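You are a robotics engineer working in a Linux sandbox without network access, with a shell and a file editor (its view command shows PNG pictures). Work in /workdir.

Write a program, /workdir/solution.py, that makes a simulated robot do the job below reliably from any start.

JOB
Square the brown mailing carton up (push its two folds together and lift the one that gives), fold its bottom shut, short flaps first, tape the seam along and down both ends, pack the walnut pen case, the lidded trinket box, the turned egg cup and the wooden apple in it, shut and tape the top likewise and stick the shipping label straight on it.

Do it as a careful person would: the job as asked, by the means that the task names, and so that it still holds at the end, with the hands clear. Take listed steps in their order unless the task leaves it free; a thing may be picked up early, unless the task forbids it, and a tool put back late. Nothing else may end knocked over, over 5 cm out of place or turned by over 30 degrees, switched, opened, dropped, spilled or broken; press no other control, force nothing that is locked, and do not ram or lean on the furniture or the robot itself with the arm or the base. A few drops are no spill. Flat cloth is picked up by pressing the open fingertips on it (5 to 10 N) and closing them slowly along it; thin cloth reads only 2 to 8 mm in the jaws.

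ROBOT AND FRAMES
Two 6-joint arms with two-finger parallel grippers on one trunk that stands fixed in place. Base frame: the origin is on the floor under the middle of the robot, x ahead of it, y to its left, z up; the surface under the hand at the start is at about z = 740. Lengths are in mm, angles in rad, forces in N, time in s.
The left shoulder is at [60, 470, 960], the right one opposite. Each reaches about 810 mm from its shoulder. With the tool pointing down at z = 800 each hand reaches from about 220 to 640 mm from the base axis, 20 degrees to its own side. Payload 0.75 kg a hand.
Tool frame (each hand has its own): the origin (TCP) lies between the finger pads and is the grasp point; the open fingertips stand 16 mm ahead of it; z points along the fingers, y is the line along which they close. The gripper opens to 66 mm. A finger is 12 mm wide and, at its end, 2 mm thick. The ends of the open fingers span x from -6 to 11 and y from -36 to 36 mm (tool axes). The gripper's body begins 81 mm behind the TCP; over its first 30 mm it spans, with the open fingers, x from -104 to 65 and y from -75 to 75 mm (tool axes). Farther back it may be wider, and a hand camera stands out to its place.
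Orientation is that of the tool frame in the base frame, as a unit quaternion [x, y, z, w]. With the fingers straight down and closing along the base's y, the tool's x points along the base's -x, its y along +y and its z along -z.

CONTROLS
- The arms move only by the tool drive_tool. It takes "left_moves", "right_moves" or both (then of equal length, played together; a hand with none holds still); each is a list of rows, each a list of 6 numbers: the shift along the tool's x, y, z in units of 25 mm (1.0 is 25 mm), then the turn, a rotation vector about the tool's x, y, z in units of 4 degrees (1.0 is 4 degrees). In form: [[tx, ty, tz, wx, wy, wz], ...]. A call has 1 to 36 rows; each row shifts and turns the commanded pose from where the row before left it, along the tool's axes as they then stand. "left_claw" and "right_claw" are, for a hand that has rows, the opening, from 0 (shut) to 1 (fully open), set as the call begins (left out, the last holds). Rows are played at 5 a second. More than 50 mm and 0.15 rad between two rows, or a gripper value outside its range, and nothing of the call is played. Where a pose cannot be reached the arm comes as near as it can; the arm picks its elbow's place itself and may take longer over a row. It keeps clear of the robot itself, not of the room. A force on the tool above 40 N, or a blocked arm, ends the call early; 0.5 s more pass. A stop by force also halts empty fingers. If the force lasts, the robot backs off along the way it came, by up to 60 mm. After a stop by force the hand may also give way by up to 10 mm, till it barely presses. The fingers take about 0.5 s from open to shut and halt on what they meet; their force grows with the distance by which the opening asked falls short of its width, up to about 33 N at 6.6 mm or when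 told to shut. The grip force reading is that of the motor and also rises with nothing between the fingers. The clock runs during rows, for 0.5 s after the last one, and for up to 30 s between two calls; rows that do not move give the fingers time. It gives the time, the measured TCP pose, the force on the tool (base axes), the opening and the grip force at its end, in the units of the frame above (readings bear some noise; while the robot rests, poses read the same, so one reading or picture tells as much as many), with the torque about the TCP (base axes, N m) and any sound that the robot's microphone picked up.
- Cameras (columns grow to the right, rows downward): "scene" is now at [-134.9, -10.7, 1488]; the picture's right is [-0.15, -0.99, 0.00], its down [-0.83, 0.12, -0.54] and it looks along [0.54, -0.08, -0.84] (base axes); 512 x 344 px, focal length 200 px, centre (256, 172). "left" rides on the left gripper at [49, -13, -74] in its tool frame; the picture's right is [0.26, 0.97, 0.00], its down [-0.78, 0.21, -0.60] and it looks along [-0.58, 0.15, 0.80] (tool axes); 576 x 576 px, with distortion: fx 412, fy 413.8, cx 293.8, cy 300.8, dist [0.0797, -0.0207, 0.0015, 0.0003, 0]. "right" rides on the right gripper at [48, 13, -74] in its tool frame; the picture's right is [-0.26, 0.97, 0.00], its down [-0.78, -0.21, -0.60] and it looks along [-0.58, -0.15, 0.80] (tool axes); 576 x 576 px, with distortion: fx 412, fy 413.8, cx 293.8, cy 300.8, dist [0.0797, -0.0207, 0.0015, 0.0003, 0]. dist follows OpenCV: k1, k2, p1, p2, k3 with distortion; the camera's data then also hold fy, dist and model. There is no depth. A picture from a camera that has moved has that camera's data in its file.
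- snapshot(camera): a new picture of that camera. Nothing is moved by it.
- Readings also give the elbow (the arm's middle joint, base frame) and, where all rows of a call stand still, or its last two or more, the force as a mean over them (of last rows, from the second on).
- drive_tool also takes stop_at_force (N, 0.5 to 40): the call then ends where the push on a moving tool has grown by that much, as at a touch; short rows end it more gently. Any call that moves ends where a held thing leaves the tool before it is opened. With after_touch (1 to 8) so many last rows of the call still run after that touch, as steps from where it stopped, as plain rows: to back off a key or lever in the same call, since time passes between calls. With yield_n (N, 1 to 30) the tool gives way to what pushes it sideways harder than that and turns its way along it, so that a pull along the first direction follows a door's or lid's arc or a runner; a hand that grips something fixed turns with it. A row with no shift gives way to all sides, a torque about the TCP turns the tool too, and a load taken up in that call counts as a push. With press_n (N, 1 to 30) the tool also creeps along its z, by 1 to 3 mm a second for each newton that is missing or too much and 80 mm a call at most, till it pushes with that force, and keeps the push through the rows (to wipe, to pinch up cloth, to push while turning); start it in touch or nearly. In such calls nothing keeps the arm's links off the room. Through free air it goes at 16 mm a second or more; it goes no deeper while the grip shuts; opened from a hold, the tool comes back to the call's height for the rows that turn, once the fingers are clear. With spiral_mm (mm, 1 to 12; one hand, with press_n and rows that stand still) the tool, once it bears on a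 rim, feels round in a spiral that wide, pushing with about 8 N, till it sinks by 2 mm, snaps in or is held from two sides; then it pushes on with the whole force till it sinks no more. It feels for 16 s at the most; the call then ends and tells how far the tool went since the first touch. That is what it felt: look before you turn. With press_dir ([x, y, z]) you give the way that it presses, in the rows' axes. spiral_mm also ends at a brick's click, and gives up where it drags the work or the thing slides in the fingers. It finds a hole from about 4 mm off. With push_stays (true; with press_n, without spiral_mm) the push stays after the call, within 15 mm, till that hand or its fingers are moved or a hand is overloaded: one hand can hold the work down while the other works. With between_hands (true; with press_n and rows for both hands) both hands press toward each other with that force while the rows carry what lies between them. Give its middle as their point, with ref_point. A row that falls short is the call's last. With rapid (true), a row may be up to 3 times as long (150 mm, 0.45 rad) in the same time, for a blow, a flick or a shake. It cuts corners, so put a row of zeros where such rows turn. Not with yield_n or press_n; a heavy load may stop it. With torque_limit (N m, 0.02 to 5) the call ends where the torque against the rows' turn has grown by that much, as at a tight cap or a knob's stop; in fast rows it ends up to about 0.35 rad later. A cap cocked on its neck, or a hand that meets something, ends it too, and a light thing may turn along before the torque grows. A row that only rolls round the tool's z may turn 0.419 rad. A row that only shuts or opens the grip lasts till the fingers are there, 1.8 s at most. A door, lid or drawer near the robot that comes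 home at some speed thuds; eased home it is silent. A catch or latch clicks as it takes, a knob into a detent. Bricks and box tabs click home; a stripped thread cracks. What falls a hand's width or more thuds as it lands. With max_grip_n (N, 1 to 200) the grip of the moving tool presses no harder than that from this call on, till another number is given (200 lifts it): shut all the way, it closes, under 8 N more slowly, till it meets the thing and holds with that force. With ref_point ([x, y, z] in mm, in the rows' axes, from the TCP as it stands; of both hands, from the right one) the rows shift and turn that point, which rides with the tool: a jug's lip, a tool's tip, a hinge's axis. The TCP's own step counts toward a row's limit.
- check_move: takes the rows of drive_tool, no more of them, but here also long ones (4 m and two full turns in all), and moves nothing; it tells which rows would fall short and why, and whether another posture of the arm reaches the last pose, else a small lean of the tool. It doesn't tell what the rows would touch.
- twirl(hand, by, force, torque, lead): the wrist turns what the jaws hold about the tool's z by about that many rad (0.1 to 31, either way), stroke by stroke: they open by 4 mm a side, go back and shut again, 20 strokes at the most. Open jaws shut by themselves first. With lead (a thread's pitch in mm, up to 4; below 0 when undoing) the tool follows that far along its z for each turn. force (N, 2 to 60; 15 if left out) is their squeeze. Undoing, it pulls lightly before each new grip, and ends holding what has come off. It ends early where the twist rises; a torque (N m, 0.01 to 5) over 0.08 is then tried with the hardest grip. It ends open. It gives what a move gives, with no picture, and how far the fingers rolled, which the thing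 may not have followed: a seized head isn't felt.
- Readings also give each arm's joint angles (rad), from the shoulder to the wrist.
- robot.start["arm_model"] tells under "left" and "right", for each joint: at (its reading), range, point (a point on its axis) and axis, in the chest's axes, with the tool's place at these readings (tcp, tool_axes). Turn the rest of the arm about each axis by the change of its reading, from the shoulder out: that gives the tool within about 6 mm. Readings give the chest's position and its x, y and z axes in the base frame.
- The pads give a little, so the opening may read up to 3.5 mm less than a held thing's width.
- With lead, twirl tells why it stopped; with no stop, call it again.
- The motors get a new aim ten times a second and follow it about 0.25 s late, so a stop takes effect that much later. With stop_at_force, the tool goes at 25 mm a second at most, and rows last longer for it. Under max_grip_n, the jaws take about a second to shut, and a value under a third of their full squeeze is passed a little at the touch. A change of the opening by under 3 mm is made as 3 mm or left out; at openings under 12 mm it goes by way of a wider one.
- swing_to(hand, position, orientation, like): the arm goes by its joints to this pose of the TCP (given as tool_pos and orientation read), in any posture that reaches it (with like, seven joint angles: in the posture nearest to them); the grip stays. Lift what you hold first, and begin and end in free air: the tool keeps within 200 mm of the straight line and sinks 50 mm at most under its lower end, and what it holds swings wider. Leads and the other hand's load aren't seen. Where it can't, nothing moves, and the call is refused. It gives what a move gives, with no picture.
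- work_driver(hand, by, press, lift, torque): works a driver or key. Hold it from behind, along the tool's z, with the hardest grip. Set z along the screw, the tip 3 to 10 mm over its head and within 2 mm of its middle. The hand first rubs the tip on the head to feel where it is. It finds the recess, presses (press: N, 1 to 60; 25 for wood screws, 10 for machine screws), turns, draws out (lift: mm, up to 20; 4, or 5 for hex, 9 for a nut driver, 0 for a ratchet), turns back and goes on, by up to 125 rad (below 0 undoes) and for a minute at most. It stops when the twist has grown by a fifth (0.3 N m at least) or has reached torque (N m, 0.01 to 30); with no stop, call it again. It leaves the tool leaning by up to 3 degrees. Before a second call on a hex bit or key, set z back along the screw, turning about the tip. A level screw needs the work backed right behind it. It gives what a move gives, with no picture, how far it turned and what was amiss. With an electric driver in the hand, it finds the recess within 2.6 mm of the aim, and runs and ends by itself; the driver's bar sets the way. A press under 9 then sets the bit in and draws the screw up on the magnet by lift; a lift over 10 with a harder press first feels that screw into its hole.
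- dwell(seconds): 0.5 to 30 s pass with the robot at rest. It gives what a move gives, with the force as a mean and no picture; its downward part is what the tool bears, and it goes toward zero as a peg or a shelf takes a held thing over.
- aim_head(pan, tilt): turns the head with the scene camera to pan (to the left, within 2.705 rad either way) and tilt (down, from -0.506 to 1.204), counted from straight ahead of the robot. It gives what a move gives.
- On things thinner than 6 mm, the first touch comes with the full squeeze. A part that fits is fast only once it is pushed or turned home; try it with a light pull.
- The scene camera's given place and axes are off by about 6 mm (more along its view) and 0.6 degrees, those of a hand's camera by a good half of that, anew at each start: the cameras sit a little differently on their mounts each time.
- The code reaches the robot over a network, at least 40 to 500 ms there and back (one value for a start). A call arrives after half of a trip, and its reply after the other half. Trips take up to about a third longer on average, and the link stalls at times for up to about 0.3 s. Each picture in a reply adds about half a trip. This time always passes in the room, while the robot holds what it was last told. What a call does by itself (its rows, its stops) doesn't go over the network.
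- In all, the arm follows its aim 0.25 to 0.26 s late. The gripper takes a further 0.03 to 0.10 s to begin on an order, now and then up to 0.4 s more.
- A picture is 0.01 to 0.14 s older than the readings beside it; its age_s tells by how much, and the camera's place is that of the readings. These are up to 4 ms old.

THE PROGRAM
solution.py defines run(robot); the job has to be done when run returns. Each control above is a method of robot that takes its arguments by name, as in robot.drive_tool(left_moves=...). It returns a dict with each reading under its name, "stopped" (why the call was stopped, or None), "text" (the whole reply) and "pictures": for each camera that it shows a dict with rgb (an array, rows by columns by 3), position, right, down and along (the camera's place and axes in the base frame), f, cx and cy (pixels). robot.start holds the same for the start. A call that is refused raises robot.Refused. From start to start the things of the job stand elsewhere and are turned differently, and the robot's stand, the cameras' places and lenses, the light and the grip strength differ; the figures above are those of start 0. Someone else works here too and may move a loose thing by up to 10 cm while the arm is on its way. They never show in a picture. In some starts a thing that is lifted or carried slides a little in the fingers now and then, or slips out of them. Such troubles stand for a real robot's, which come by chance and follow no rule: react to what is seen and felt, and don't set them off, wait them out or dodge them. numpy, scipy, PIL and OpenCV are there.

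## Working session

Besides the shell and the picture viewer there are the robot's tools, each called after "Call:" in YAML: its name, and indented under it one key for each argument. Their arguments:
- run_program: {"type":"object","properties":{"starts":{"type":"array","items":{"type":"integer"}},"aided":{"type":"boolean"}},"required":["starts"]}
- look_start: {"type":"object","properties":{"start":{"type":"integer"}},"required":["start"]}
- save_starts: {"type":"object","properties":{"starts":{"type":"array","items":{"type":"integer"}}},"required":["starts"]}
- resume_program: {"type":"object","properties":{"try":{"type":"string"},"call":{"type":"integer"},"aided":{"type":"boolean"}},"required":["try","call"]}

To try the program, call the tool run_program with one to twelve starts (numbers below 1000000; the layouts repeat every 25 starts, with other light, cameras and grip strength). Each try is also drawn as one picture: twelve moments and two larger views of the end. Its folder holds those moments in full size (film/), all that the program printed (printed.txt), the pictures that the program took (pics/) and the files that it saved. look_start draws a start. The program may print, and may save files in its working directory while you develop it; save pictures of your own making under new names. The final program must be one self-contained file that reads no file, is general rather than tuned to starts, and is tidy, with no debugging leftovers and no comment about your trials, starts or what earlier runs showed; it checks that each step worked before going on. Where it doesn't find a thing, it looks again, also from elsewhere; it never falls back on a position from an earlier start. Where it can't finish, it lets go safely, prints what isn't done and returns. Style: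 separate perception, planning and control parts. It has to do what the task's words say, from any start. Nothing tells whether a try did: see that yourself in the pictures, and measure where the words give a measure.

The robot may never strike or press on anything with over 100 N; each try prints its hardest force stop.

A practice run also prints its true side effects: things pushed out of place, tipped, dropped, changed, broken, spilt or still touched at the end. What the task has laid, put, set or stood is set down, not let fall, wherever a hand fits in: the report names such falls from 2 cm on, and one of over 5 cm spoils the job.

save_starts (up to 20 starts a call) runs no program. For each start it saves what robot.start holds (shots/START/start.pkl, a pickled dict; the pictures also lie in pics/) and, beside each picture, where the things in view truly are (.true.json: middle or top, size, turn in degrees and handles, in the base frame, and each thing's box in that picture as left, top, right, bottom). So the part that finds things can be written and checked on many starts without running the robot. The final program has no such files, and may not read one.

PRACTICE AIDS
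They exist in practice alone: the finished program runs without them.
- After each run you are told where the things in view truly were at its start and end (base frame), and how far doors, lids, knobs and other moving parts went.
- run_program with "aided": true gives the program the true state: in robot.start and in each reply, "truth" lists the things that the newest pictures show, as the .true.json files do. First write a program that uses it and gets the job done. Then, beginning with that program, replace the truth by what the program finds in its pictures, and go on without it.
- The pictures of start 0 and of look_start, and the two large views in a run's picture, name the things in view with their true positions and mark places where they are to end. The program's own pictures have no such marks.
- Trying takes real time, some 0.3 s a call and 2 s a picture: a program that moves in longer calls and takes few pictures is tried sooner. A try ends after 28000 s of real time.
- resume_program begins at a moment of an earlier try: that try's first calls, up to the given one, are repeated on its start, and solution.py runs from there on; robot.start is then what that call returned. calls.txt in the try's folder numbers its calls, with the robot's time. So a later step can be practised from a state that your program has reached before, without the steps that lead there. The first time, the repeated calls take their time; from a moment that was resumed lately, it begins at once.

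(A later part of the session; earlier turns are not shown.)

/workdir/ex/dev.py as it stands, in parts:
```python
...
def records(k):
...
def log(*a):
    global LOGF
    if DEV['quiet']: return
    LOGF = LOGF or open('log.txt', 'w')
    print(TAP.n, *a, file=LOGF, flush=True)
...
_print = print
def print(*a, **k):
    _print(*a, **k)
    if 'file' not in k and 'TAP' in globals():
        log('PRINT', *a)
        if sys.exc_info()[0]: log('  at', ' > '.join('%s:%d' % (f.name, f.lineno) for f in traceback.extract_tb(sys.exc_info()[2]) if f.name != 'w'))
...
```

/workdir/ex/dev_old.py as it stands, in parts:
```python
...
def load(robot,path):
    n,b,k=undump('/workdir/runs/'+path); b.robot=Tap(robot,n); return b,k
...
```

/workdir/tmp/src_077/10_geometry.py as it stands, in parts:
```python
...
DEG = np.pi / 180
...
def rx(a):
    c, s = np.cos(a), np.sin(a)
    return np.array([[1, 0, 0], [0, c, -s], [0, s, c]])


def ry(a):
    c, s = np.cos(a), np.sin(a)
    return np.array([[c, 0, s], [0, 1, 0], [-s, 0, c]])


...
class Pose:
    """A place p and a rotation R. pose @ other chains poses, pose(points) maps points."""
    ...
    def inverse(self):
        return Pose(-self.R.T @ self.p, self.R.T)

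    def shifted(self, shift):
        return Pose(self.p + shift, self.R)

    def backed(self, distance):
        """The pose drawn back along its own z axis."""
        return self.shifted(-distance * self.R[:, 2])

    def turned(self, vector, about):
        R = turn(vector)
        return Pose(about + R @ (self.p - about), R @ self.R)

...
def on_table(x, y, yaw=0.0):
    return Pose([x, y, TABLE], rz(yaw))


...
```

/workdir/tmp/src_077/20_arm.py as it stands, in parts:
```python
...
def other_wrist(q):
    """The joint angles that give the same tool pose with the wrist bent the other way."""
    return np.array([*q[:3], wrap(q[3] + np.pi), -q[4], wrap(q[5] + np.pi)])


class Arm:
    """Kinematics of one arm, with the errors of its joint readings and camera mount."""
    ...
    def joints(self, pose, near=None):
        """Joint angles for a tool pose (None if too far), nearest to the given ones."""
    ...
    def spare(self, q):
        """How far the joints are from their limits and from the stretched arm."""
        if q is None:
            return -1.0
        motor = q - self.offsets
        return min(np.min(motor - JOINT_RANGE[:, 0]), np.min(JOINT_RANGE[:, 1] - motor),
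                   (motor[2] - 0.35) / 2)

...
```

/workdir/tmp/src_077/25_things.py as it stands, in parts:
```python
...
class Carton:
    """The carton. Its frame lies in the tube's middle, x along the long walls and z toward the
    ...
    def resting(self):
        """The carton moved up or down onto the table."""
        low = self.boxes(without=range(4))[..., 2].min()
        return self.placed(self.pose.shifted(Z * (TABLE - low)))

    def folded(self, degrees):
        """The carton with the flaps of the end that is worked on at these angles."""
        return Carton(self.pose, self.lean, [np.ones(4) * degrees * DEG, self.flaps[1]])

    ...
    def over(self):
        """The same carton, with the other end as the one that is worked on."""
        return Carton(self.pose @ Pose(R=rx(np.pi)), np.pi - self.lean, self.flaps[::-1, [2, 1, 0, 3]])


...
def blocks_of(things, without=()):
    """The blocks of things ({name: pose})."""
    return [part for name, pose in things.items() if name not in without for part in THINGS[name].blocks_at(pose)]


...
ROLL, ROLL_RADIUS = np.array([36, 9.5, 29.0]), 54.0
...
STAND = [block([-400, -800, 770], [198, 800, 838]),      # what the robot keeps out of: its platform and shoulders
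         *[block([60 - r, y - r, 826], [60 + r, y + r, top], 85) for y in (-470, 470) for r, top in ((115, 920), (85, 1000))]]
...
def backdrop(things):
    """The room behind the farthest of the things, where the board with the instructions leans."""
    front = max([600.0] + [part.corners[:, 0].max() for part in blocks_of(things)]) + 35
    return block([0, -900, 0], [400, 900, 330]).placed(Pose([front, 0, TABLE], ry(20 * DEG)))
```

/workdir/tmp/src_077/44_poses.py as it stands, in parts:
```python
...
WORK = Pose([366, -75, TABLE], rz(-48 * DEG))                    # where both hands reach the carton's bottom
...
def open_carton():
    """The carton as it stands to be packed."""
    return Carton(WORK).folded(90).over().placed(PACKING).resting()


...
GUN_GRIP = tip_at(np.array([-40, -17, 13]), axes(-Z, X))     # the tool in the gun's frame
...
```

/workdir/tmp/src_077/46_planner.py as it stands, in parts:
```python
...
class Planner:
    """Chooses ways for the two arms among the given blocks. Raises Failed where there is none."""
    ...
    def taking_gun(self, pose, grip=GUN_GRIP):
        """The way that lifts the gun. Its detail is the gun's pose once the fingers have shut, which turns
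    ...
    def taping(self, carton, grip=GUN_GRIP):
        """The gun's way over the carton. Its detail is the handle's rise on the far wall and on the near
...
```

```bash
cd /workdir && grep -l 'held thing left' runs/0[5-7]*/log.txt | while read f; do grep -m9 'STOP.*held thing left' $f | sed "s|^|${f:5:12} |" | cut -c1-70; done; cat > tmp/a3.py <<'E'
import sys
exec(open('/workdir/tools/rp.py').read())
for src,n0 in [a.split(':') for a in sys.argv[1:]]:
    R=records(src); n0=int(n0); last=None
    for n in range(n0-4,min(n0+40,max(R)+1)):
        rep=R[n][2]
        if isinstance(rep,str): continue
        T=[t for t in rep.get('truth') or [] if 'gun' in t['name']]
        s=T and (T[0]['centre'],T[0]['yaw'],T[0]['tilt'],T[0]['handles'])
        if s!=last and s: _print(src,n,R[n][0][:5],s,np.round(rep.get('right_tool_pos',[0])))
        last=s
E
cat src/42_routes.py | sed -n 60,150p
```

```text
066_start4/l 89 STOP stopped in row 1 (right hand): the held thing lef
071_start10/ 978 STOP stopped in row 8 (right hand): the held thing le
071_start4/l 1034 STOP stopped in row 7 (right hand): the held thing l
072_start10/ 675 STOP stopped (right hand): the held thing left the to
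073_start7/l 137 STOP stopped in row 14 (right hand): the held thing l
073_start7/l 434 STOP stopped in row 9 (right hand): the held thing le
074_start9/l 63 STOP stopped in row 1 (right hand): the held thing lef
076_start13/ 64 STOP stopped in row 3 (right hand): the held thing lef
077_start47/ 238 STOP stopped in row 3 (right hand): the held thing le
077_start47/ 827 STOP stopped in row 3 (right hand): the held thing le
        beyond = np.abs(local) - self.halves[:, None]
        x, y, z = beyond[..., 0] + self.rounding, beyond[..., 1] + self.rounding, beyond[..., 2]
        side = np.hypot(np.maximum(x, 0), np.maximum(y, 0)) + np.minimum(np.maximum(x, y), 0) - self.rounding
        distance = np.hypot(np.maximum(side, 0), np.maximum(z, 0)) + np.minimum(np.maximum(side, z), 0)
        least = np.min(distance - balls[:, 3])
        if self.other is not None:
            least = min(least, ball_gap(balls, self.other) - 10)
        return least


def plan_route(arm, balls, start, goal, room, held=None, margin=22.0):
    """Sets of joint angles from start to goal between which the arm keeps clear. An item that it holds
    (name, pose on the tool) is kept upright; the gun on edge, as it would twist in the fingers if flat."""
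    reach = np.array([600, 600, 450, 250, 250, 150.0])

    def clearance(q):
        leeway = 0.0
        if held and held[0] != "peeled label":
            upright = arm.tool(q).R[2] @ held[1].R[:, 2]
            leeway = 0.55 - abs(upright) if held[0] == "tape gun" else upright - np.cos(35 * DEG)
        return min(room.clearance(arm_balls(arm, q, balls)), margin + 150 * leeway)

    def length(corners):
        return sum(np.linalg.norm((b - a) * reach) for a, b in zip(corners, corners[1:]))

    ends = [(q, clearance(q) - 2) for q in (start, goal)]

    def free(a, b):
        count = int(length([a, b]) / 14) + 2
        for k in sorted(range(1, count + 1), key=lambda k: (k < count, -(k & -k))):
            q = a + (b - a) * k / count
            if clearance(q) < min(margin, *[room + 0.1 * length([q, end]) for end, room in ends]):
                return False
        return True

    def ways_out(q):
        tool = arm.tool(q)
        for back, up in ((0, 0), (50, 0), (0, 70), (60, 60), (0, 150), (120, 0), (50, 170), (30, 260)):
            out = arm.joints(tool.backed(back).shifted(Z * up), q)
            if back + up == 0:
                yield [q]
            elif arm.spare(out) > 0 and out[4] * np.sign(q[4]) > 0.2 and free(q, out):
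                yield [q, out]

    def shortened(corners):
        kept = [0]
        while kept[-1] < len(corners) - 1:
            kept.append(next(k for k in range(len(corners) - 1, 0, -1)
                             if k == kept[-1] + 1 or free(corners[kept[-1]], corners[k])))
        return [corners[k] for k in kept]

    if free(start, goal):
        return [start, goal]
    trees = [list(ways_out(start)), list(ways_out(goal))]
    for first, last in sorted(itertools.product(*trees), key=lambda pair: length(pair[0] + pair[1][::-1])):
        if free(first[-1], last[-1]):
            return first + last[::-1]

    # Trees of ways grow from both ends, toward postures chosen by chance, till they meet.
    rng, found = np.random.default_rng(0), []
    for attempt in range(4000):
        tree, opposite = trees if attempt % 2 else trees[::-1]
        spread = np.array([0.5, 0.5, 0.5, 0.9, 0.7, 1.0]) * min(0.5 + attempt / 800, 1.5)
        target = start + (goal - start) * rng.uniform() + spread * rng.normal(size=6) - [0, 0.3, 0, 0, 0, 0]
        branch = min(tree, key=lambda way: length([way[-1], target]))
        q = branch[-1] + (target - branch[-1]) * min(1, rng.uniform(60, 400) / length([branch[-1], target]))
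        if arm.spare(q) > 0.02 and abs(q[4]) > 0.25 and free(branch[-1], q):
            tree.append(branch + [q])
            mate = min(opposite, key=lambda way: length([way[-1], q]))
            if free(q, mate[-1]):
                found.append(shortened((tree[-1] + mate[::-1])[::1 if attempt % 2 else -1]))
        if len(found) >= 5 or found and attempt > 600:
            return min(found, key=length)
    raise Failed(f"the {arm.name} arm finds no clear way to {np.round(arm.tool(goal).p)}")


class Way:
    """Poses that an arm's tool is to pass with the fingers gap apart. start holds the joint
    angles for the first one. room is the least distance (mm) on the way from an obstacle, from
    the end of the arm's reach, or between the gripper's body and the table."""

    def __init__(self, arm, poses, gap, balls, room, cost=0.0, detail=None):
        self.arm, self.poses, self.gap, self.cost, self.detail = arm, poses, gap, cost, detail
        self.start, self.room, self.balls, chosen = None, -1000.0, [], None
        first = arm.joints(poses[0])
        for penalty in () if first is None else (0, 12):
            path = [other_wrist(first) if penalty else first]
            while len(path) < len(poses) and path[-1] is not None:
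                path.append(arm.joints(poses[len(path)], path[-1]))
            if path[-1] is None:
                return
```

```bash
cd /workdir && python3 tmp/a3.py 71_10:978 71_4:1034 72_10:675 73_7:137 73_7:434 2>&1 | cut -c1-150 | awk 'NR<60'; cat src/20_arm.py | sed -n 1,45p
```

```text
71_10 974 drive ([454.0, -480.0, 769.0], 18.0, 0, [[371.0, -526.0, 769.0]]) [ 418. -510.  769.]
71_10 975 drive ([500.0, -519.0, 904.0], 20.0, 60, [[416.0, -560.0, 921.0]]) [ 458. -544.  901.]
71_10 976 drive ([670.0, -426.0, 1016.0], 88.0, 61, [[676.0, -521.0, 1024.0]]) [ 675. -472. 1032.]
71_10 977 swing ([651.0, -409.0, 956.0], 100.0, 70, [[671.0, -486.0, 1008.0]]) [ 660. -440.  993.]
71_10 978 drive ([660.0, -233.0, 801.0], 156.0, 90, [[746.0, -270.0, 815.0]]) [ 591. -331.  976.]
71_10 996 drive ([660.0, -233.0, 801.0], 156.0, 90, [[746.0, -270.0, 815.0]]) [ 354. -191.  914.]
71_4 1030 drive ([433.0, -527.0, 769.0], 10.0, 0, [[344.0, -560.0, 769.0]]) [ 394. -549.  806.]
71_4 1034 drive ([432.0, -533.0, 769.0], 7.0, 0, [[341.0, -561.0, 769.0]]) [ 412. -555.  821.]
71_4 1041 swing ([432.0, -533.0, 769.0], 7.0, 0, [[341.0, -561.0, 769.0]]) [ 303. -468. 1184.]
72_10 671 drive ([455.0, -481.0, 769.0], 19.0, 0, [[373.0, -529.0, 769.0]]) [ 421. -512.  768.]
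72_10 672 drive ([455.0, -481.0, 769.0], 19.0, 0, [[373.0, -528.0, 769.0]]) [ 422. -511.  769.]
72_10 673 drive ([499.0, -521.0, 905.0], 22.0, 61, [[416.0, -564.0, 922.0]]) [ 459. -546.  901.]
72_10 674 drive ([649.0, -491.0, 1092.0], 86.0, 69, [[649.0, -582.0, 1120.0]]) [ 649. -532. 1119.]
72_10 675 swing ([761.0, -358.0, 773.0], 118.0, 6, [[820.0, -433.0, 770.0]]) [ 640. -454. 1080.]
73_7 164 drive ([472.0, -601.0, 769.0], 5.0, 0, [[380.0, -626.0, 769.0]]) [ 310. -574.  826.]
73_7 430 drive ([472.0, -601.0, 769.0], 5.0, 0, [[380.0, -626.0, 769.0]]) [ 428. -622.  769.]
73_7 433 drive ([472.0, -599.0, 769.0], 4.0, 0, [[379.0, -623.0, 769.0]]) [ 428. -620.  770.]
73_7 434 drive ([480.0, -615.0, 769.0], 5.0, 0, [[388.0, -640.0, 769.0]]) [ 444. -643.  822.]
# ======================================================================================
# Arm model
# ======================================================================================

HANDS = ("left", "right")
JOINT_RANGE = np.array([[-3.054, 3.054], [-1.815, 1.221], [0.25, 2.85],
                        [-3.054, 3.054], [-1.832, 2.199], [-3.054, 3.054]])
JOINT_STIFFNESS = np.array([70.0, 450.0, 400.0, 60.0, 120.0, 14.0])    # N m / rad
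UPPER_ARM = np.array([60.0, 0.0, 300.0])
FOREARM = 300.0
WRIST_TO_TCP = 199.7
FINGERTIP = 16.0
FULL_GAP = 66.0
FINGER = np.array([[x, y, z] for z, xs, ys in ((18, (-3, 11), (-2, 4)), (-20, (-15, 22), (0, 17)),
                                               (-50, (-28, 32), (2, 32))) for x in xs for y in ys], float)
TOOL_AXES = ry(np.pi / 2)
CAMERA_MOUNT = {"left": Pose([48.6, -13, -74.2], turn(np.array([-31.17, -23.98, 72.42]) * DEG)),
                "right": Pose([48.6, 13, -74.2], turn(np.array([-25.65, -33.32, 100.8]) * DEG))}


def other_wrist(q):
    """The joint angles that give the same tool pose with the wrist bent the other way."""
    return np.array([*q[:3], wrap(q[3] + np.pi), -q[4], wrap(q[5] + np.pi)])


class Arm:
    """Kinematics of one arm, with the errors of its joint readings and camera mount."""

    def __init__(self, name):
        self.name = name
        self.side = 1.0 if name == "right" else -1.0
        self.shoulder = np.array([60.0, -470.0 * self.side, 960.0])
        self.errors = np.zeros(12)    # six joint offsets, then the camera's shift and turn

    @property
    def offsets(self):
        return self.errors[:6]

    @property
    def mount(self):
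        nominal = CAMERA_MOUNT[self.name]
        return Pose(nominal.p + self.errors[6:9], turn(self.errors[9:]) @ nominal.R)

    def chain(self, q):
        """The tool's pose, and a point on and the direction of each joint's axis."""
```

```bash
cd /workdir && sed -n 150,182p src/42_routes.py; sed -n 45,110p src/20_arm.py | grep -n 'def \|"""' ; grep -n -A8 'def spare' src/20_arm.py; grep -n -A8 'def faces' src/*.py; cat tools/pure.py; sed -n 1,30p tmp/t1.py; cat tools/mockall.sh
```

```text
                return
            if len(path) < 2 or np.abs(np.diff(path, axis=0)).max() < 1.3:
                spare = min(200 * min(min(arm.spare(q), abs(q[4]) - 0.15) for q in path), 60)
                if min(spare, 25) - penalty > min(self.room, 25):
                    chosen, self.start, self.room = path, path[0], spare
            if self.room > 13:
                break
        if self.room > 0:
            self.balls = [arm_balls(arm, q, balls) for q in chosen]
            body = np.concatenate([each[FINGERS:FINGERS + len(BODY_BALLS)] for each in self.balls])
            self.room = min(self.room, room.clearance(np.concatenate(self.balls)),
                            np.min(body[:, 2] - body[:, 3]) - TABLE)

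    def __getitem__(self, index):
        return self.poses[index]

    @property
    def merit(self):
        """A measure by which to compare ways; those with the wrist bent backward lose a little."""
        return min(self.room, 15) - self.cost - 4 * (self.start[4] < 0)


def best_way(arm, options, gap, room, carried=(), enough=25.0):
    """Of options (cost, poses, detail), the way with the most room for its cost, or None."""
    best, top, balls = None, -np.inf, hand_balls(gap, carried)
    for cost, poses, detail in options:
        if enough - cost > top:
            way = Way(arm, poses, gap, balls, room, cost, detail)
            if way.room > 0 and min(way.room, enough) - cost > top:
                best, top = way, min(way.room, enough) - cost
    return best
1:        """The tool's pose, and a point on and the direction of each joint's axis."""
14:    def tool(self, q):
17:    def joints(self, pose, near=None):
18:        """Joint angles for a tool pose (None if too far), nearest to the given ones."""
34:    def may_reach(self, point):
37:    def spare(self, q):
38:        """How far the joints are from their limits and from the stretched arm."""
45:    def torques(self, q, force, point):
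46:        """Joint torques (N m) that go with a force at a point."""
50:    def stiffness(self, q, point):
51:        """The matrix that gives the force (N) that shifts a point on the tool (mm)."""
56:    def friction_lag(self, q, sense):
57:        """By how much the joints rest off their command after moving in the given sense."""
81:    def spare(self, q):
82-        """How far the joints are from their limits and from the stretched arm."""
83-        if q is None:
84-            return -1.0
85-        motor = q - self.offsets
86-        return min(np.min(motor - JOINT_RANGE[:, 0]), np.min(JOINT_RANGE[:, 1] - motor),
87-                   (motor[2] - 0.35) / 2)
88-
89-    def torques(self, q, force, point):
src/40_paths.py:50:def faces(way, points):
src/40_paths.py-51-    """Whether the hand's camera has a good part of the points in view at the start of a way."""
src/40_paths.py-52-    local = (way[0] @ way.arm.mount).inverse()(points)
src/40_paths.py-53-    return np.mean(np.abs(local[:, :2]).max(axis=1) < 0.66 * local[:, 2]) > 0.2
src/40_paths.py-54-
src/40_paths.py-55-
src/40_paths.py-56-def calibration_postures(arm, middle, count=8):
src/40_paths.py-57-    """Postures that show the flat carton from many sides and tell most about the arm's errors."""
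src/40_paths.py-58-    rng, probe = np.random.default_rng(0), Arm(arm.name)
"""exec this for the pure source"""
import glob
exec(compile(''.join(open(f).read() for f in sorted(glob.glob('/workdir/src/*.py'))),'/workdir/solution.py','exec'))
_print=print
exec(open('/workdir/tools/pure.py').read())
import pickle,time
L=pickle.load(open('/workdir/tmp/lay2.pkl','rb'))
l,r=Arm('left'),Arm('right')
for s in range(25):
    T={n:on_table(*v) for n,v in L[s]['things'].items() if n in('label','tape gun')}
    P=Planner(l,r,STAND+[backdrop({n:on_table(*v) for n,v in L[s]['things'].items()})]+blocks_of(T))
    c=at_work(open_carton()).folded(90).reversed(); out=[]; t=time.process_time()
    d=[round(Room(THINGS[n].blocks_at(T[n])).clearance(dots([c.pose.p]))) for n in T]
    try:
        for i in range(6):
            if not has_strayed(c,np.inf,8): break
            w=P.turning(c); out.append((round(wrap(w[0].detail.pose.yaw-c.pose.yaw)/DEG),round(w[0].room),round(w[1].room),round(w[0].cost/.1),round(w[1].cost/.1))); c=w[0].detail
    except Failed as e: out.append(str(e))
    print(s,d,out,c.pose.p[:2].round(),'%.0fs'%(time.process_time()-t),flush=True)
#!/bin/sh
cd /workdir; export OMP_NUM_THREADS=1 OPENBLAS_NUM_THREADS=1; tools/build.sh
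python3 tools/mock.py $(seq 0 2 24) > tmp/mock_a.txt 2>&1 & python3 tools/mock.py $(seq 1 2 23) > tmp/mock_b.txt 2>&1; wait
cat tmp/mock_a.txt tmp/mock_b.txt | grep -v 'as is 0 \[\]' | tr '\n' '~' | sed 's/~LAYOUT/\nL/g; s/~ */; /g; s/workplace//g; s/trinket box/tri/g; s/egg cup/egg/g; s/pen case/pen/g' | cut -c1-${1:-260}
```

```bash
cd /workdir && cat > tmp/t2.py <<'E'
exec(open('/workdir/tools/pure.py').read())
import pickle,time
np.set_printoptions(precision=2,suppress=True,linewidth=200)
L=pickle.load(open('/workdir/tmp/lay2.pkl','rb'))
l,r=Arm('left'),Arm('right')
P=Planner(l,r,STAND)
for c in (Carton(WORK).folded(90).resting().over().over(), open_carton().folded(90)):
    w=P.taping(c); print('taping',w.start,w.detail[:2],w[0].p, r.joints(w[-1],w.start))
for s in range(25):
    T={n:on_table(*v) for n,v in L[s]['things'].items()}
    P=Planner(l,r,STAND+[backdrop(T)]+blocks_of({'label':T['label']}))
    g=T['tape gun']; w=P.taking_gun(g); out=[]
    for lean in (0,5,8,11):
        held=g@Pose().turned(lean*DEG*X,np.array([0,-17,29.]))
        q=other_wrist(r.joints(held@GUN_GRIP)); qb=r.joints((held@GUN_GRIP).backed(110),q)
        out.append((lean,np.round(q[3:],2).tolist(),round(qb[3],2),round(qb[4],2)))
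    q=other_wrist(r.joints(w[-1]))
    print(s,g.p[:2].round(),round(g.yaw/DEG),w.start[3:],round(w.cost),out[0],out[2],'top',q[3:])
E
python3 tmp/t2.py 2>&1 | sed 's/np.float64//g'
```

```text
taping [ 0.28  0.18  2.18 -0.6  -0.88  0.76] (160, 12) [ 520.2  -246.25 1032.4 ] [ 1.56  0.41  1.71  1.12 -0.95 -1.37]
taping [ 0.24  0.41  2.13 -0.57 -1.05  0.66] (148, 37) [ 542.2  -254.25  962.8 ] [ 1.51  0.53  1.79  0.96 -1.02 -1.14]
0 [ 541. -560.] 10 [0.   1.14 2.71] 6 (0, [-3.14, -0.86, -0.43], (-3.14), (-1.14)) (8, [-2.99, -0.96, -0.57], (-3.01), (-1.24)) top [-2.36 -2.13 -0.27]
1 [ 477. -533.] -2 [0.   1.01 2.97] 0 (0, [-3.14, -0.69, -0.17], (-3.14), (-1.01)) (8, [-2.94, -0.74, -0.4], (-2.99), (-1.06)) top [-2.42 -1.89 -0.45]
2 [ 439. -513.] 0 [0.   0.96 2.97] 0 (0, [-3.14, -0.61, -0.18], (-3.14), (-0.96)) (8, [-2.92, -0.66, -0.43], (-2.98), (-1.01)) top [-2.47 -1.83 -0.54]
3 [ 457. -438.] 28 [0.   0.99 2.64] 0 (0, [-3.14, -0.66, -0.5], (-3.14), (-0.99)) (8, [-2.97, -0.77, -0.69], (-3.01), (-1.09)) top [-2.56 -2.09 -0.57]
4 [ 434. -526.] 10 [0.   0.96 2.73] 0 (0, [-3.14, -0.61, -0.41], (-3.14), (-0.96)) (8, [-2.95, -0.71, -0.63], (-3.0), (-1.05)) top [-2.56 -1.98 -0.6 ]
5 [ 382. -587.] 12 [0.   0.94 2.46] 0 (0, [-3.14, -0.56, -0.68], (-3.14), (-0.94)) (8, [-2.98, -0.69, -0.87], (-3.03), (-1.06)) top [-2.71 -2.06 -0.75]
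6 [ 434. -526.] 10 [0.   0.96 2.73] 0 (0, [-3.14, -0.61, -0.41], (-3.14), (-0.96)) (8, [-2.95, -0.71, -0.63], (-3.0), (-1.05)) top [-2.56 -1.98 -0.6 ]
7 [ 453. -582.] 6 [0.   1.   2.68] 0 (0, [-3.14, -0.68, -0.46], (-3.14), (-1.0)) (8, [-2.97, -0.78, -0.65], (-3.01), (-1.1)) top [-2.53 -2.09 -0.53]
8 [ 418. -488.] 14 [0.   0.94 2.75] 0 (0, [-3.14, -0.57, -0.39], (-3.14), (-0.94)) (8, [-2.94, -0.66, -0.63], (-3.0), (-1.02)) top [-2.57 -1.93 -0.64]
9 [ 491. -519.] 19 [0.   1.04 2.61] 3 (0, [-3.14, -0.74, -0.53], (-3.14), (-1.04)) (8, [-2.99, -0.85, -0.69], (-3.02), (-1.16)) top [-2.43 -2.11 -0.39]
10 [ 454. -483.] 19 [0.   0.98 2.69] 0 (0, [-3.14, -0.65, -0.45], (-3.14), (-0.98)) (8, [-2.96, -0.75, -0.65], (-3.01), (-1.08)) top [-2.55 -2.05 -0.57]
11 [ 482. -658.] 11 [0.   1.1  2.44] 12 (0, [-3.14, -0.82, -0.7], (-3.14), (-1.1)) (8, [-3.02, -0.96, -0.82], (-3.04), (-1.25)) top [-2.32 -2.11 -0.2 ]
12 [ 554. -485.] 1 [0.   1.13 2.99] 4 (0, [-3.14, -0.85, -0.08], (-3.14), (-1.13)) (8, [-2.96, -0.88, -0.26], (-2.99), (-1.16)) top [-2.32 -2.03 -0.22]
13 [ 470. -467.] 10 [0.   1.   2.91] 0 (0, [-3.14, -0.67, -0.23], (-3.14), (-1.0)) (8, [-2.94, -0.73, -0.46], (-2.99), (-1.05)) top [-2.46 -1.92 -0.49]
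14 [ 547. -491.] 1 [0.   1.12 2.96] 4 (0, [-3.14, -0.84, -0.11], (-3.14), (-1.12)) (8, [-2.96, -0.87, -0.29], (-2.99), (-1.15)) top [-2.33 -2.04 -0.25]
15 [ 491. -454.] 11 [0.   1.02 2.93] 0 (0, [-3.14, -0.71, -0.21], (-3.14), (-1.02)) (8, [-2.95, -0.77, -0.42], (-2.99), (-1.08)) top [-2.43 -1.94 -0.43]
16 [ 435. -645.] 10 [0.   1.02 2.43] 6 (0, [-3.14, -0.71, -0.71], (-3.14), (-1.02)) (8, [-3.01, -0.85, -0.86], (-3.03), (-1.16)) top [-2.44 -2.11 -0.4 ]
17 [ 503. -579.] 10 [0.   1.08 2.65] 6 (0, [-3.14, -0.79, -0.49], (-3.14), (-1.08)) (8, [-2.99, -0.89, -0.64], (-3.02), (-1.19)) top [-2.44 -2.09 -0.41]
18 [ 417. -487.] 9 [0.   0.94 2.85] 0 (0, [-3.14, -0.57, -0.29], (-3.14), (-0.94)) (8, [-2.92, -0.64, -0.55], (-2.99), (-1.01)) top [-2.54 -1.87 -0.62]
19 [ 474. -378.] 14 [0.   1.01 3.  ] 4 (0, [-3.14, -0.69, -0.07], (-3.14), (-1.01)) (8, [-2.93, -0.72, -0.3], (-2.98), (-1.04)) top [-2.41 -1.87 -0.45]
20 [ 445. -543.] 10 [0.   0.98 2.69] 0 (0, [-3.14, -0.64, -0.45], (-3.14), (-0.98)) (8, [-2.96, -0.74, -0.66], (-3.01), (-1.08)) top [-2.56 -2.04 -0.58]
21 [ 522. -499.] 9 [0.   1.08 2.86] 0 (0, [-3.14, -0.79, -0.28], (-3.14), (-1.08)) (8, [-2.97, -0.86, -0.46], (-3.0), (-1.15)) top [-2.39 -2.08 -0.33]
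22 [ 411. -436.] 21 [0.   0.94 2.78] 0 (0, [-3.14, -0.56, -0.36], (-3.14), (-0.94)) (8, [-2.93, -0.65, -0.61], (-3.0), (-1.01)) top [-2.57 -1.9  -0.64]
23 [ 434. -484.] 6 [0.   0.95 2.93] 0 (0, [-3.14, -0.6, -0.21], (-3.14), (-0.95)) (8, [-2.92, -0.66, -0.47], (-2.99), (-1.01)) top [-2.49 -1.85 -0.57]
24 [ 437. -529.] 10 [0.   0.97 2.73] 0 (0, [-3.14, -0.62, -0.41], (-3.14), (-0.97)) (8, [-2.95, -0.71, -0.63], (-3.0), (-1.05)) top [-2.55 -1.99 -0.59]
```

```bash
cd /workdir && cat > tmp/t2.py <<'E'
exec(open('/workdir/tools/pure.py').read())
import pickle,time
np.set_printoptions(precision=2,suppress=True,linewidth=200)
L=pickle.load(open('/workdir/tmp/lay2.pkl','rb'))
l,r=Arm('left'),Arm('right')
def gun_lift(pose, lean, swing, pull=0,up=40):
    nose, stages = Pose([150, -62, 0]), ((0, lean, 0), (8, lean+4, 0.1), (12, 34, 0.55), (14, 58, 1))
    raised = [pose @ Pose([-pull*share,0,2*share]).turned(-share*swing*DEG*Z, ROLL) @ nose
              @ Pose(R= ry(pitch * DEG) @ rx(roll * DEG)) @ nose.inverse()
              for pitch, roll, share in stages]
    return raised + [raised[-1].shifted(up * Z)]
for s in range(25):
    T={n:on_table(*v) for n,v in L[s]['things'].items()}
    g=T['tape gun']; out=[]
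    for swing in (0,15,30,45):
        ps=[p@GUN_GRIP for p in gun_lift(g,8,swing)]
        q=other_wrist(r.joints(ps[0])); qs=[]
        for p in ps:
            q=r.joints(p,q); qs.append(q)
            if q is None: break
        out.append(None if q is None else '%d: q5 %.2f %.2f el %.2f sp %.2f'%(swing,qs[-2][4],qs[-1][4],qs[-1][2],min(r.spare(q) for q in qs[1:])))
    print(s,g.p[:2].round(),round(g.yaw/DEG),' | '.join(map(str,out)))
E
python3 tmp/t2.py 2>&1 | sed 's/np.float64//g'
```

```text
0 [ 541. -560.] 10 None | 15: q5 -1.82 -1.88 el 1.02 sp -0.04 | 30: q5 -1.54 -1.59 el 1.44 sp 0.05 | 45: q5 -1.28 -1.33 el 1.76 sp 0.06
1 [ 477. -533.] -2 0: q5 -1.74 -1.80 el 1.37 sp 0.03 | 15: q5 -1.50 -1.57 el 1.69 sp 0.11 | 30: q5 -1.29 -1.34 el 1.98 sp 0.12 | 45: q5 -1.09 -1.13 el 2.23 sp 0.12
2 [ 439. -513.] 0 0: q5 -1.68 -1.74 el 1.57 sp 0.09 | 15: q5 -1.47 -1.54 el 1.85 sp 0.12 | 30: q5 -1.27 -1.34 el 2.12 sp 0.12 | 45: q5 -1.10 -1.14 el 2.36 sp 0.13
3 [ 457. -438.] 28 0: q5 -1.93 -2.00 el 1.17 sp -0.17 | 15: q5 -1.70 -1.77 el 1.50 sp 0.04 | 30: q5 -1.49 -1.55 el 1.79 sp 0.04 | 45: q5 -1.29 -1.35 el 2.07 sp 0.05
4 [ 434. -526.] 10 0: q5 -1.82 -1.89 el 1.38 sp -0.06 | 15: q5 -1.61 -1.68 el 1.67 sp 0.06 | 30: q5 -1.41 -1.48 el 1.95 sp 0.07 | 45: q5 -1.22 -1.29 el 2.21 sp 0.08
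5 [ 382. -587.] 12 0: q5 -1.90 -1.97 el 1.36 sp -0.14 | 15: q5 -1.72 -1.79 el 1.62 sp -0.00 | 30: q5 -1.54 -1.61 el 1.88 sp 0.01 | 45: q5 -1.36 -1.44 el 2.13 sp 0.01
6 [ 434. -526.] 10 0: q5 -1.82 -1.89 el 1.38 sp -0.06 | 15: q5 -1.61 -1.68 el 1.67 sp 0.06 | 30: q5 -1.41 -1.48 el 1.95 sp 0.07 | 45: q5 -1.22 -1.29 el 2.21 sp 0.08
7 [ 453. -582.] 6 0: q5 -1.93 -2.00 el 1.14 sp -0.16 | 15: q5 -1.69 -1.76 el 1.48 sp 0.04 | 30: q5 -1.47 -1.54 el 1.78 sp 0.05 | 45: q5 -1.27 -1.32 el 2.06 sp 0.06
8 [ 418. -488.] 14 0: q5 -1.77 -1.84 el 1.50 sp -0.01 | 15: q5 -1.58 -1.65 el 1.77 sp 0.07 | 30: q5 -1.39 -1.46 el 2.04 sp 0.08 | 45: q5 -1.21 -1.27 el 2.29 sp 0.08
9 [ 491. -519.] 19 0: q5 -2.07 -2.13 el 0.85 sp -0.30 | 15: q5 -1.79 -1.85 el 1.27 sp -0.02 | 30: q5 -1.55 -1.61 el 1.61 sp 0.03 | 45: q5 -1.32 -1.38 el 1.91 sp 0.04
10 [ 454. -483.] 19 0: q5 -1.89 -1.95 el 1.24 sp -0.12 | 15: q5 -1.66 -1.73 el 1.56 sp 0.05 | 30: q5 -1.45 -1.52 el 1.85 sp 0.06 | 45: q5 -1.25 -1.31 el 2.12 sp 0.06
11 [ 482. -658.] 11 None | 15: q5 -2.03 -2.08 el 0.83 sp -0.25 | 30: q5 -1.73 -1.79 el 1.28 sp -0.01 | 45: q5 -1.48 -1.53 el 1.63 sp -0.00
12 [ 554. -485.] 1 0: q5 -1.80 -1.85 el 1.02 sp -0.02 | 15: q5 -1.51 -1.56 el 1.44 sp 0.11 | 30: q5 -1.25 -1.30 el 1.76 sp 0.12 | 45: q5 -1.03 -1.05 el 2.03 sp 0.13
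13 [ 470. -467.] 10 0: q5 -1.76 -1.83 el 1.37 sp 0.01 | 15: q5 -1.53 -1.60 el 1.69 sp 0.10 | 30: q5 -1.32 -1.38 el 1.97 sp 0.10 | 45: q5 -1.13 -1.17 el 2.23 sp 0.11
14 [ 547. -491.] 1 0: q5 -1.81 -1.86 el 1.03 sp -0.03 | 15: q5 -1.52 -1.57 el 1.45 sp 0.11 | 30: q5 -1.27 -1.31 el 1.77 sp 0.12 | 45: q5 -1.04 -1.07 el 2.04 sp 0.12
15 [ 491. -454.] 11 0: q5 -1.79 -1.85 el 1.27 sp -0.01 | 15: q5 -1.54 -1.60 el 1.61 sp 0.10 | 30: q5 -1.32 -1.37 el 1.91 sp 0.11 | 45: q5 -1.11 -1.15 el 2.17 sp 0.11
16 [ 435. -645.] 10 0: q5 -2.16 -2.22 el 0.79 sp -0.39 | 15: q5 -1.89 -1.96 el 1.20 sp -0.12 | 30: q5 -1.66 -1.72 el 1.53 sp -0.01 | 45: q5 -1.44 -1.50 el 1.83 sp -0.00
17 [ 503. -579.] 10 0: q5 -2.13 -2.18 el 0.67 sp -0.35 | 15: q5 -1.80 -1.86 el 1.18 sp -0.03 | 30: q5 -1.54 -1.60 el 1.54 sp 0.04 | 45: q5 -1.31 -1.36 el 1.85 sp 0.05
18 [ 417. -487.] 9 0: q5 -1.71 -1.78 el 1.58 sp 0.05 | 15: q5 -1.52 -1.59 el 1.85 sp 0.09 | 30: q5 -1.33 -1.40 el 2.11 sp 0.10 | 45: q5 -1.16 -1.22 el 2.36 sp 0.11
19 [ 474. -378.] 14 0: q5 -1.67 -1.73 el 1.46 sp 0.10 | 15: q5 -1.44 -1.50 el 1.77 sp 0.13 | 30: q5 -1.22 -1.27 el 2.05 sp 0.14 | 45: q5 -1.04 -1.06 el 2.29 sp 0.14
20 [ 445. -543.] 10 0: q5 -1.89 -1.95 el 1.25 sp -0.12 | 15: q5 -1.66 -1.73 el 1.57 sp 0.05 | 30: q5 -1.45 -1.52 el 1.86 sp 0.06 | 45: q5 -1.26 -1.32 el 2.12 sp 0.06
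21 [ 522. -499.] 9 0: q5 -1.92 -1.98 el 0.96 sp -0.15 | 15: q5 -1.64 -1.69 el 1.38 sp 0.08 | 30: q5 -1.39 -1.44 el 1.71 sp 0.08 | 45: q5 -1.16 -1.20 el 2.00 sp 0.09
22 [ 411. -436.] 21 0: q5 -1.74 -1.81 el 1.55 sp 0.02 | 15: q5 -1.55 -1.62 el 1.82 sp 0.08 | 30: q5 -1.36 -1.44 el 2.08 sp 0.08 | 45: q5 -1.19 -1.26 el 2.33 sp 0.09
23 [ 434. -484.] 6 0: q5 -1.69 -1.76 el 1.57 sp 0.07 | 15: q5 -1.48 -1.55 el 1.85 sp 0.11 | 30: q5 -1.29 -1.36 el 2.12 sp 0.12 | 45: q5 -1.12 -1.17 el 2.36 sp 0.12
24 [ 437. -529.] 10 0: q5 -1.83 -1.90 el 1.36 sp -0.07 | 15: q5 -1.62 -1.69 el 1.66 sp 0.06 | 30: q5 -1.41 -1.48 el 1.94 sp 0.07 | 45: q5 -1.23 -1.29 el 2.20 sp 0.07
```

```bash
cd /workdir
grep -h 'PRINT Trouble' runs/07[2-7]*/log.txt | sed 's/^[0-9]* PRINT Trouble with the step //' | cut -c1-110 | sort | uniq -c | sort -rn | head -30; python3 - <<'E'
import glob,re
import numpy as np
for d in sorted(glob.glob('/workdir/runs/07[3-7]_*')):
    last={}
    L=open(d+'/log.txt').read().split('\n')
    out=[]
    for l in L:
        m=re.match(r'(\d+) SIGHT (.*?) (None|left|right) True \[\s*([-\d.]+)\s+([-\d.]+)\s*\]',l)
        if m:
            p=np.array([float(m[4]),float(m[5])]); k=m[2]
            if k in last and np.linalg.norm(p-last[k][0])>25 and int(m[1])-last[k][1]<12: out.append((m[1],k,round(np.linalg.norm(p-last[k][0]))))
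            last[k]=p,int(m[1])
    if out: print(d[-11:],out)
E
```

```text
      7 'tape the top': the blade doesn't cut the tape.
      6 'tape the top': the tape isn't on all of the seam.
      5 'tape the top': a move was stopped (out of reach).
      5 'tape the bottom': the carton isn't as it should be.
      5 'tape the bottom': the blade doesn't cut the tape.
      4 'tape the bottom': the tape isn't on all of the seam.
      4 'take the label': the label isn't where it seems to be.
      4 'make room': there is no place to square the carton up.
      3 'let go': a move was stopped (out of reach).
      2 'tape the bottom': the tape has torn.
      2 'stick the label on': the carton isn't as it should be.
      2 'make room': there is no way to put the pen case aside.
      2 'make room': the trinket box has been moved.
      2 'make room': the pen case has been moved.
      2 'make room': a move was stopped (stopped in row 3 (right hand): the held thing left the tool; the commanded po
      2 'let go': there is no room or reach to take the tape gun.
      2 'fold the top shut': there is no room or reach to pinch the long flap.
      2 'fold the top shut': the left arm can't pass [403.  19. 901.].
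      2 'fold the top shut': the left arm can't pass [403.  18. 901.].
      2 'fold the top shut': the left arm can't pass [399.  20. 901.].
      2 'fold the top shut': the left arm can't pass [399.  19. 901.].
      1 'x': a move was stopped (out of reach).
      1 'tape the top': the roller doesn't run along the seam.
      1 'tape the top': the roller doesn't get over the edge.
      1 'tape the bottom': there is no room or reach to tape the seam.
      1 'tape the bottom': the tape gun isn't to be seen.
      1 'tape the bottom': the tape doesn't catch.
      1 'tape the bottom': the right arm did not swing through.
      1 'tape the bottom': a move was stopped (stopped in row 9 (right hand): the held thing left the tool; the comman
      1 'stick the label on': a move was stopped (stopped in row 1 (left hand): the force on the tool passed its limit
/074_start6 [('573', 'pen case', 97)]
/076_start1 [('187', 'pen case', 86)]
/076_start2 [('183', 'trinket box', 58)]
/076_start8 [('54', 'pen case', 80)]
```

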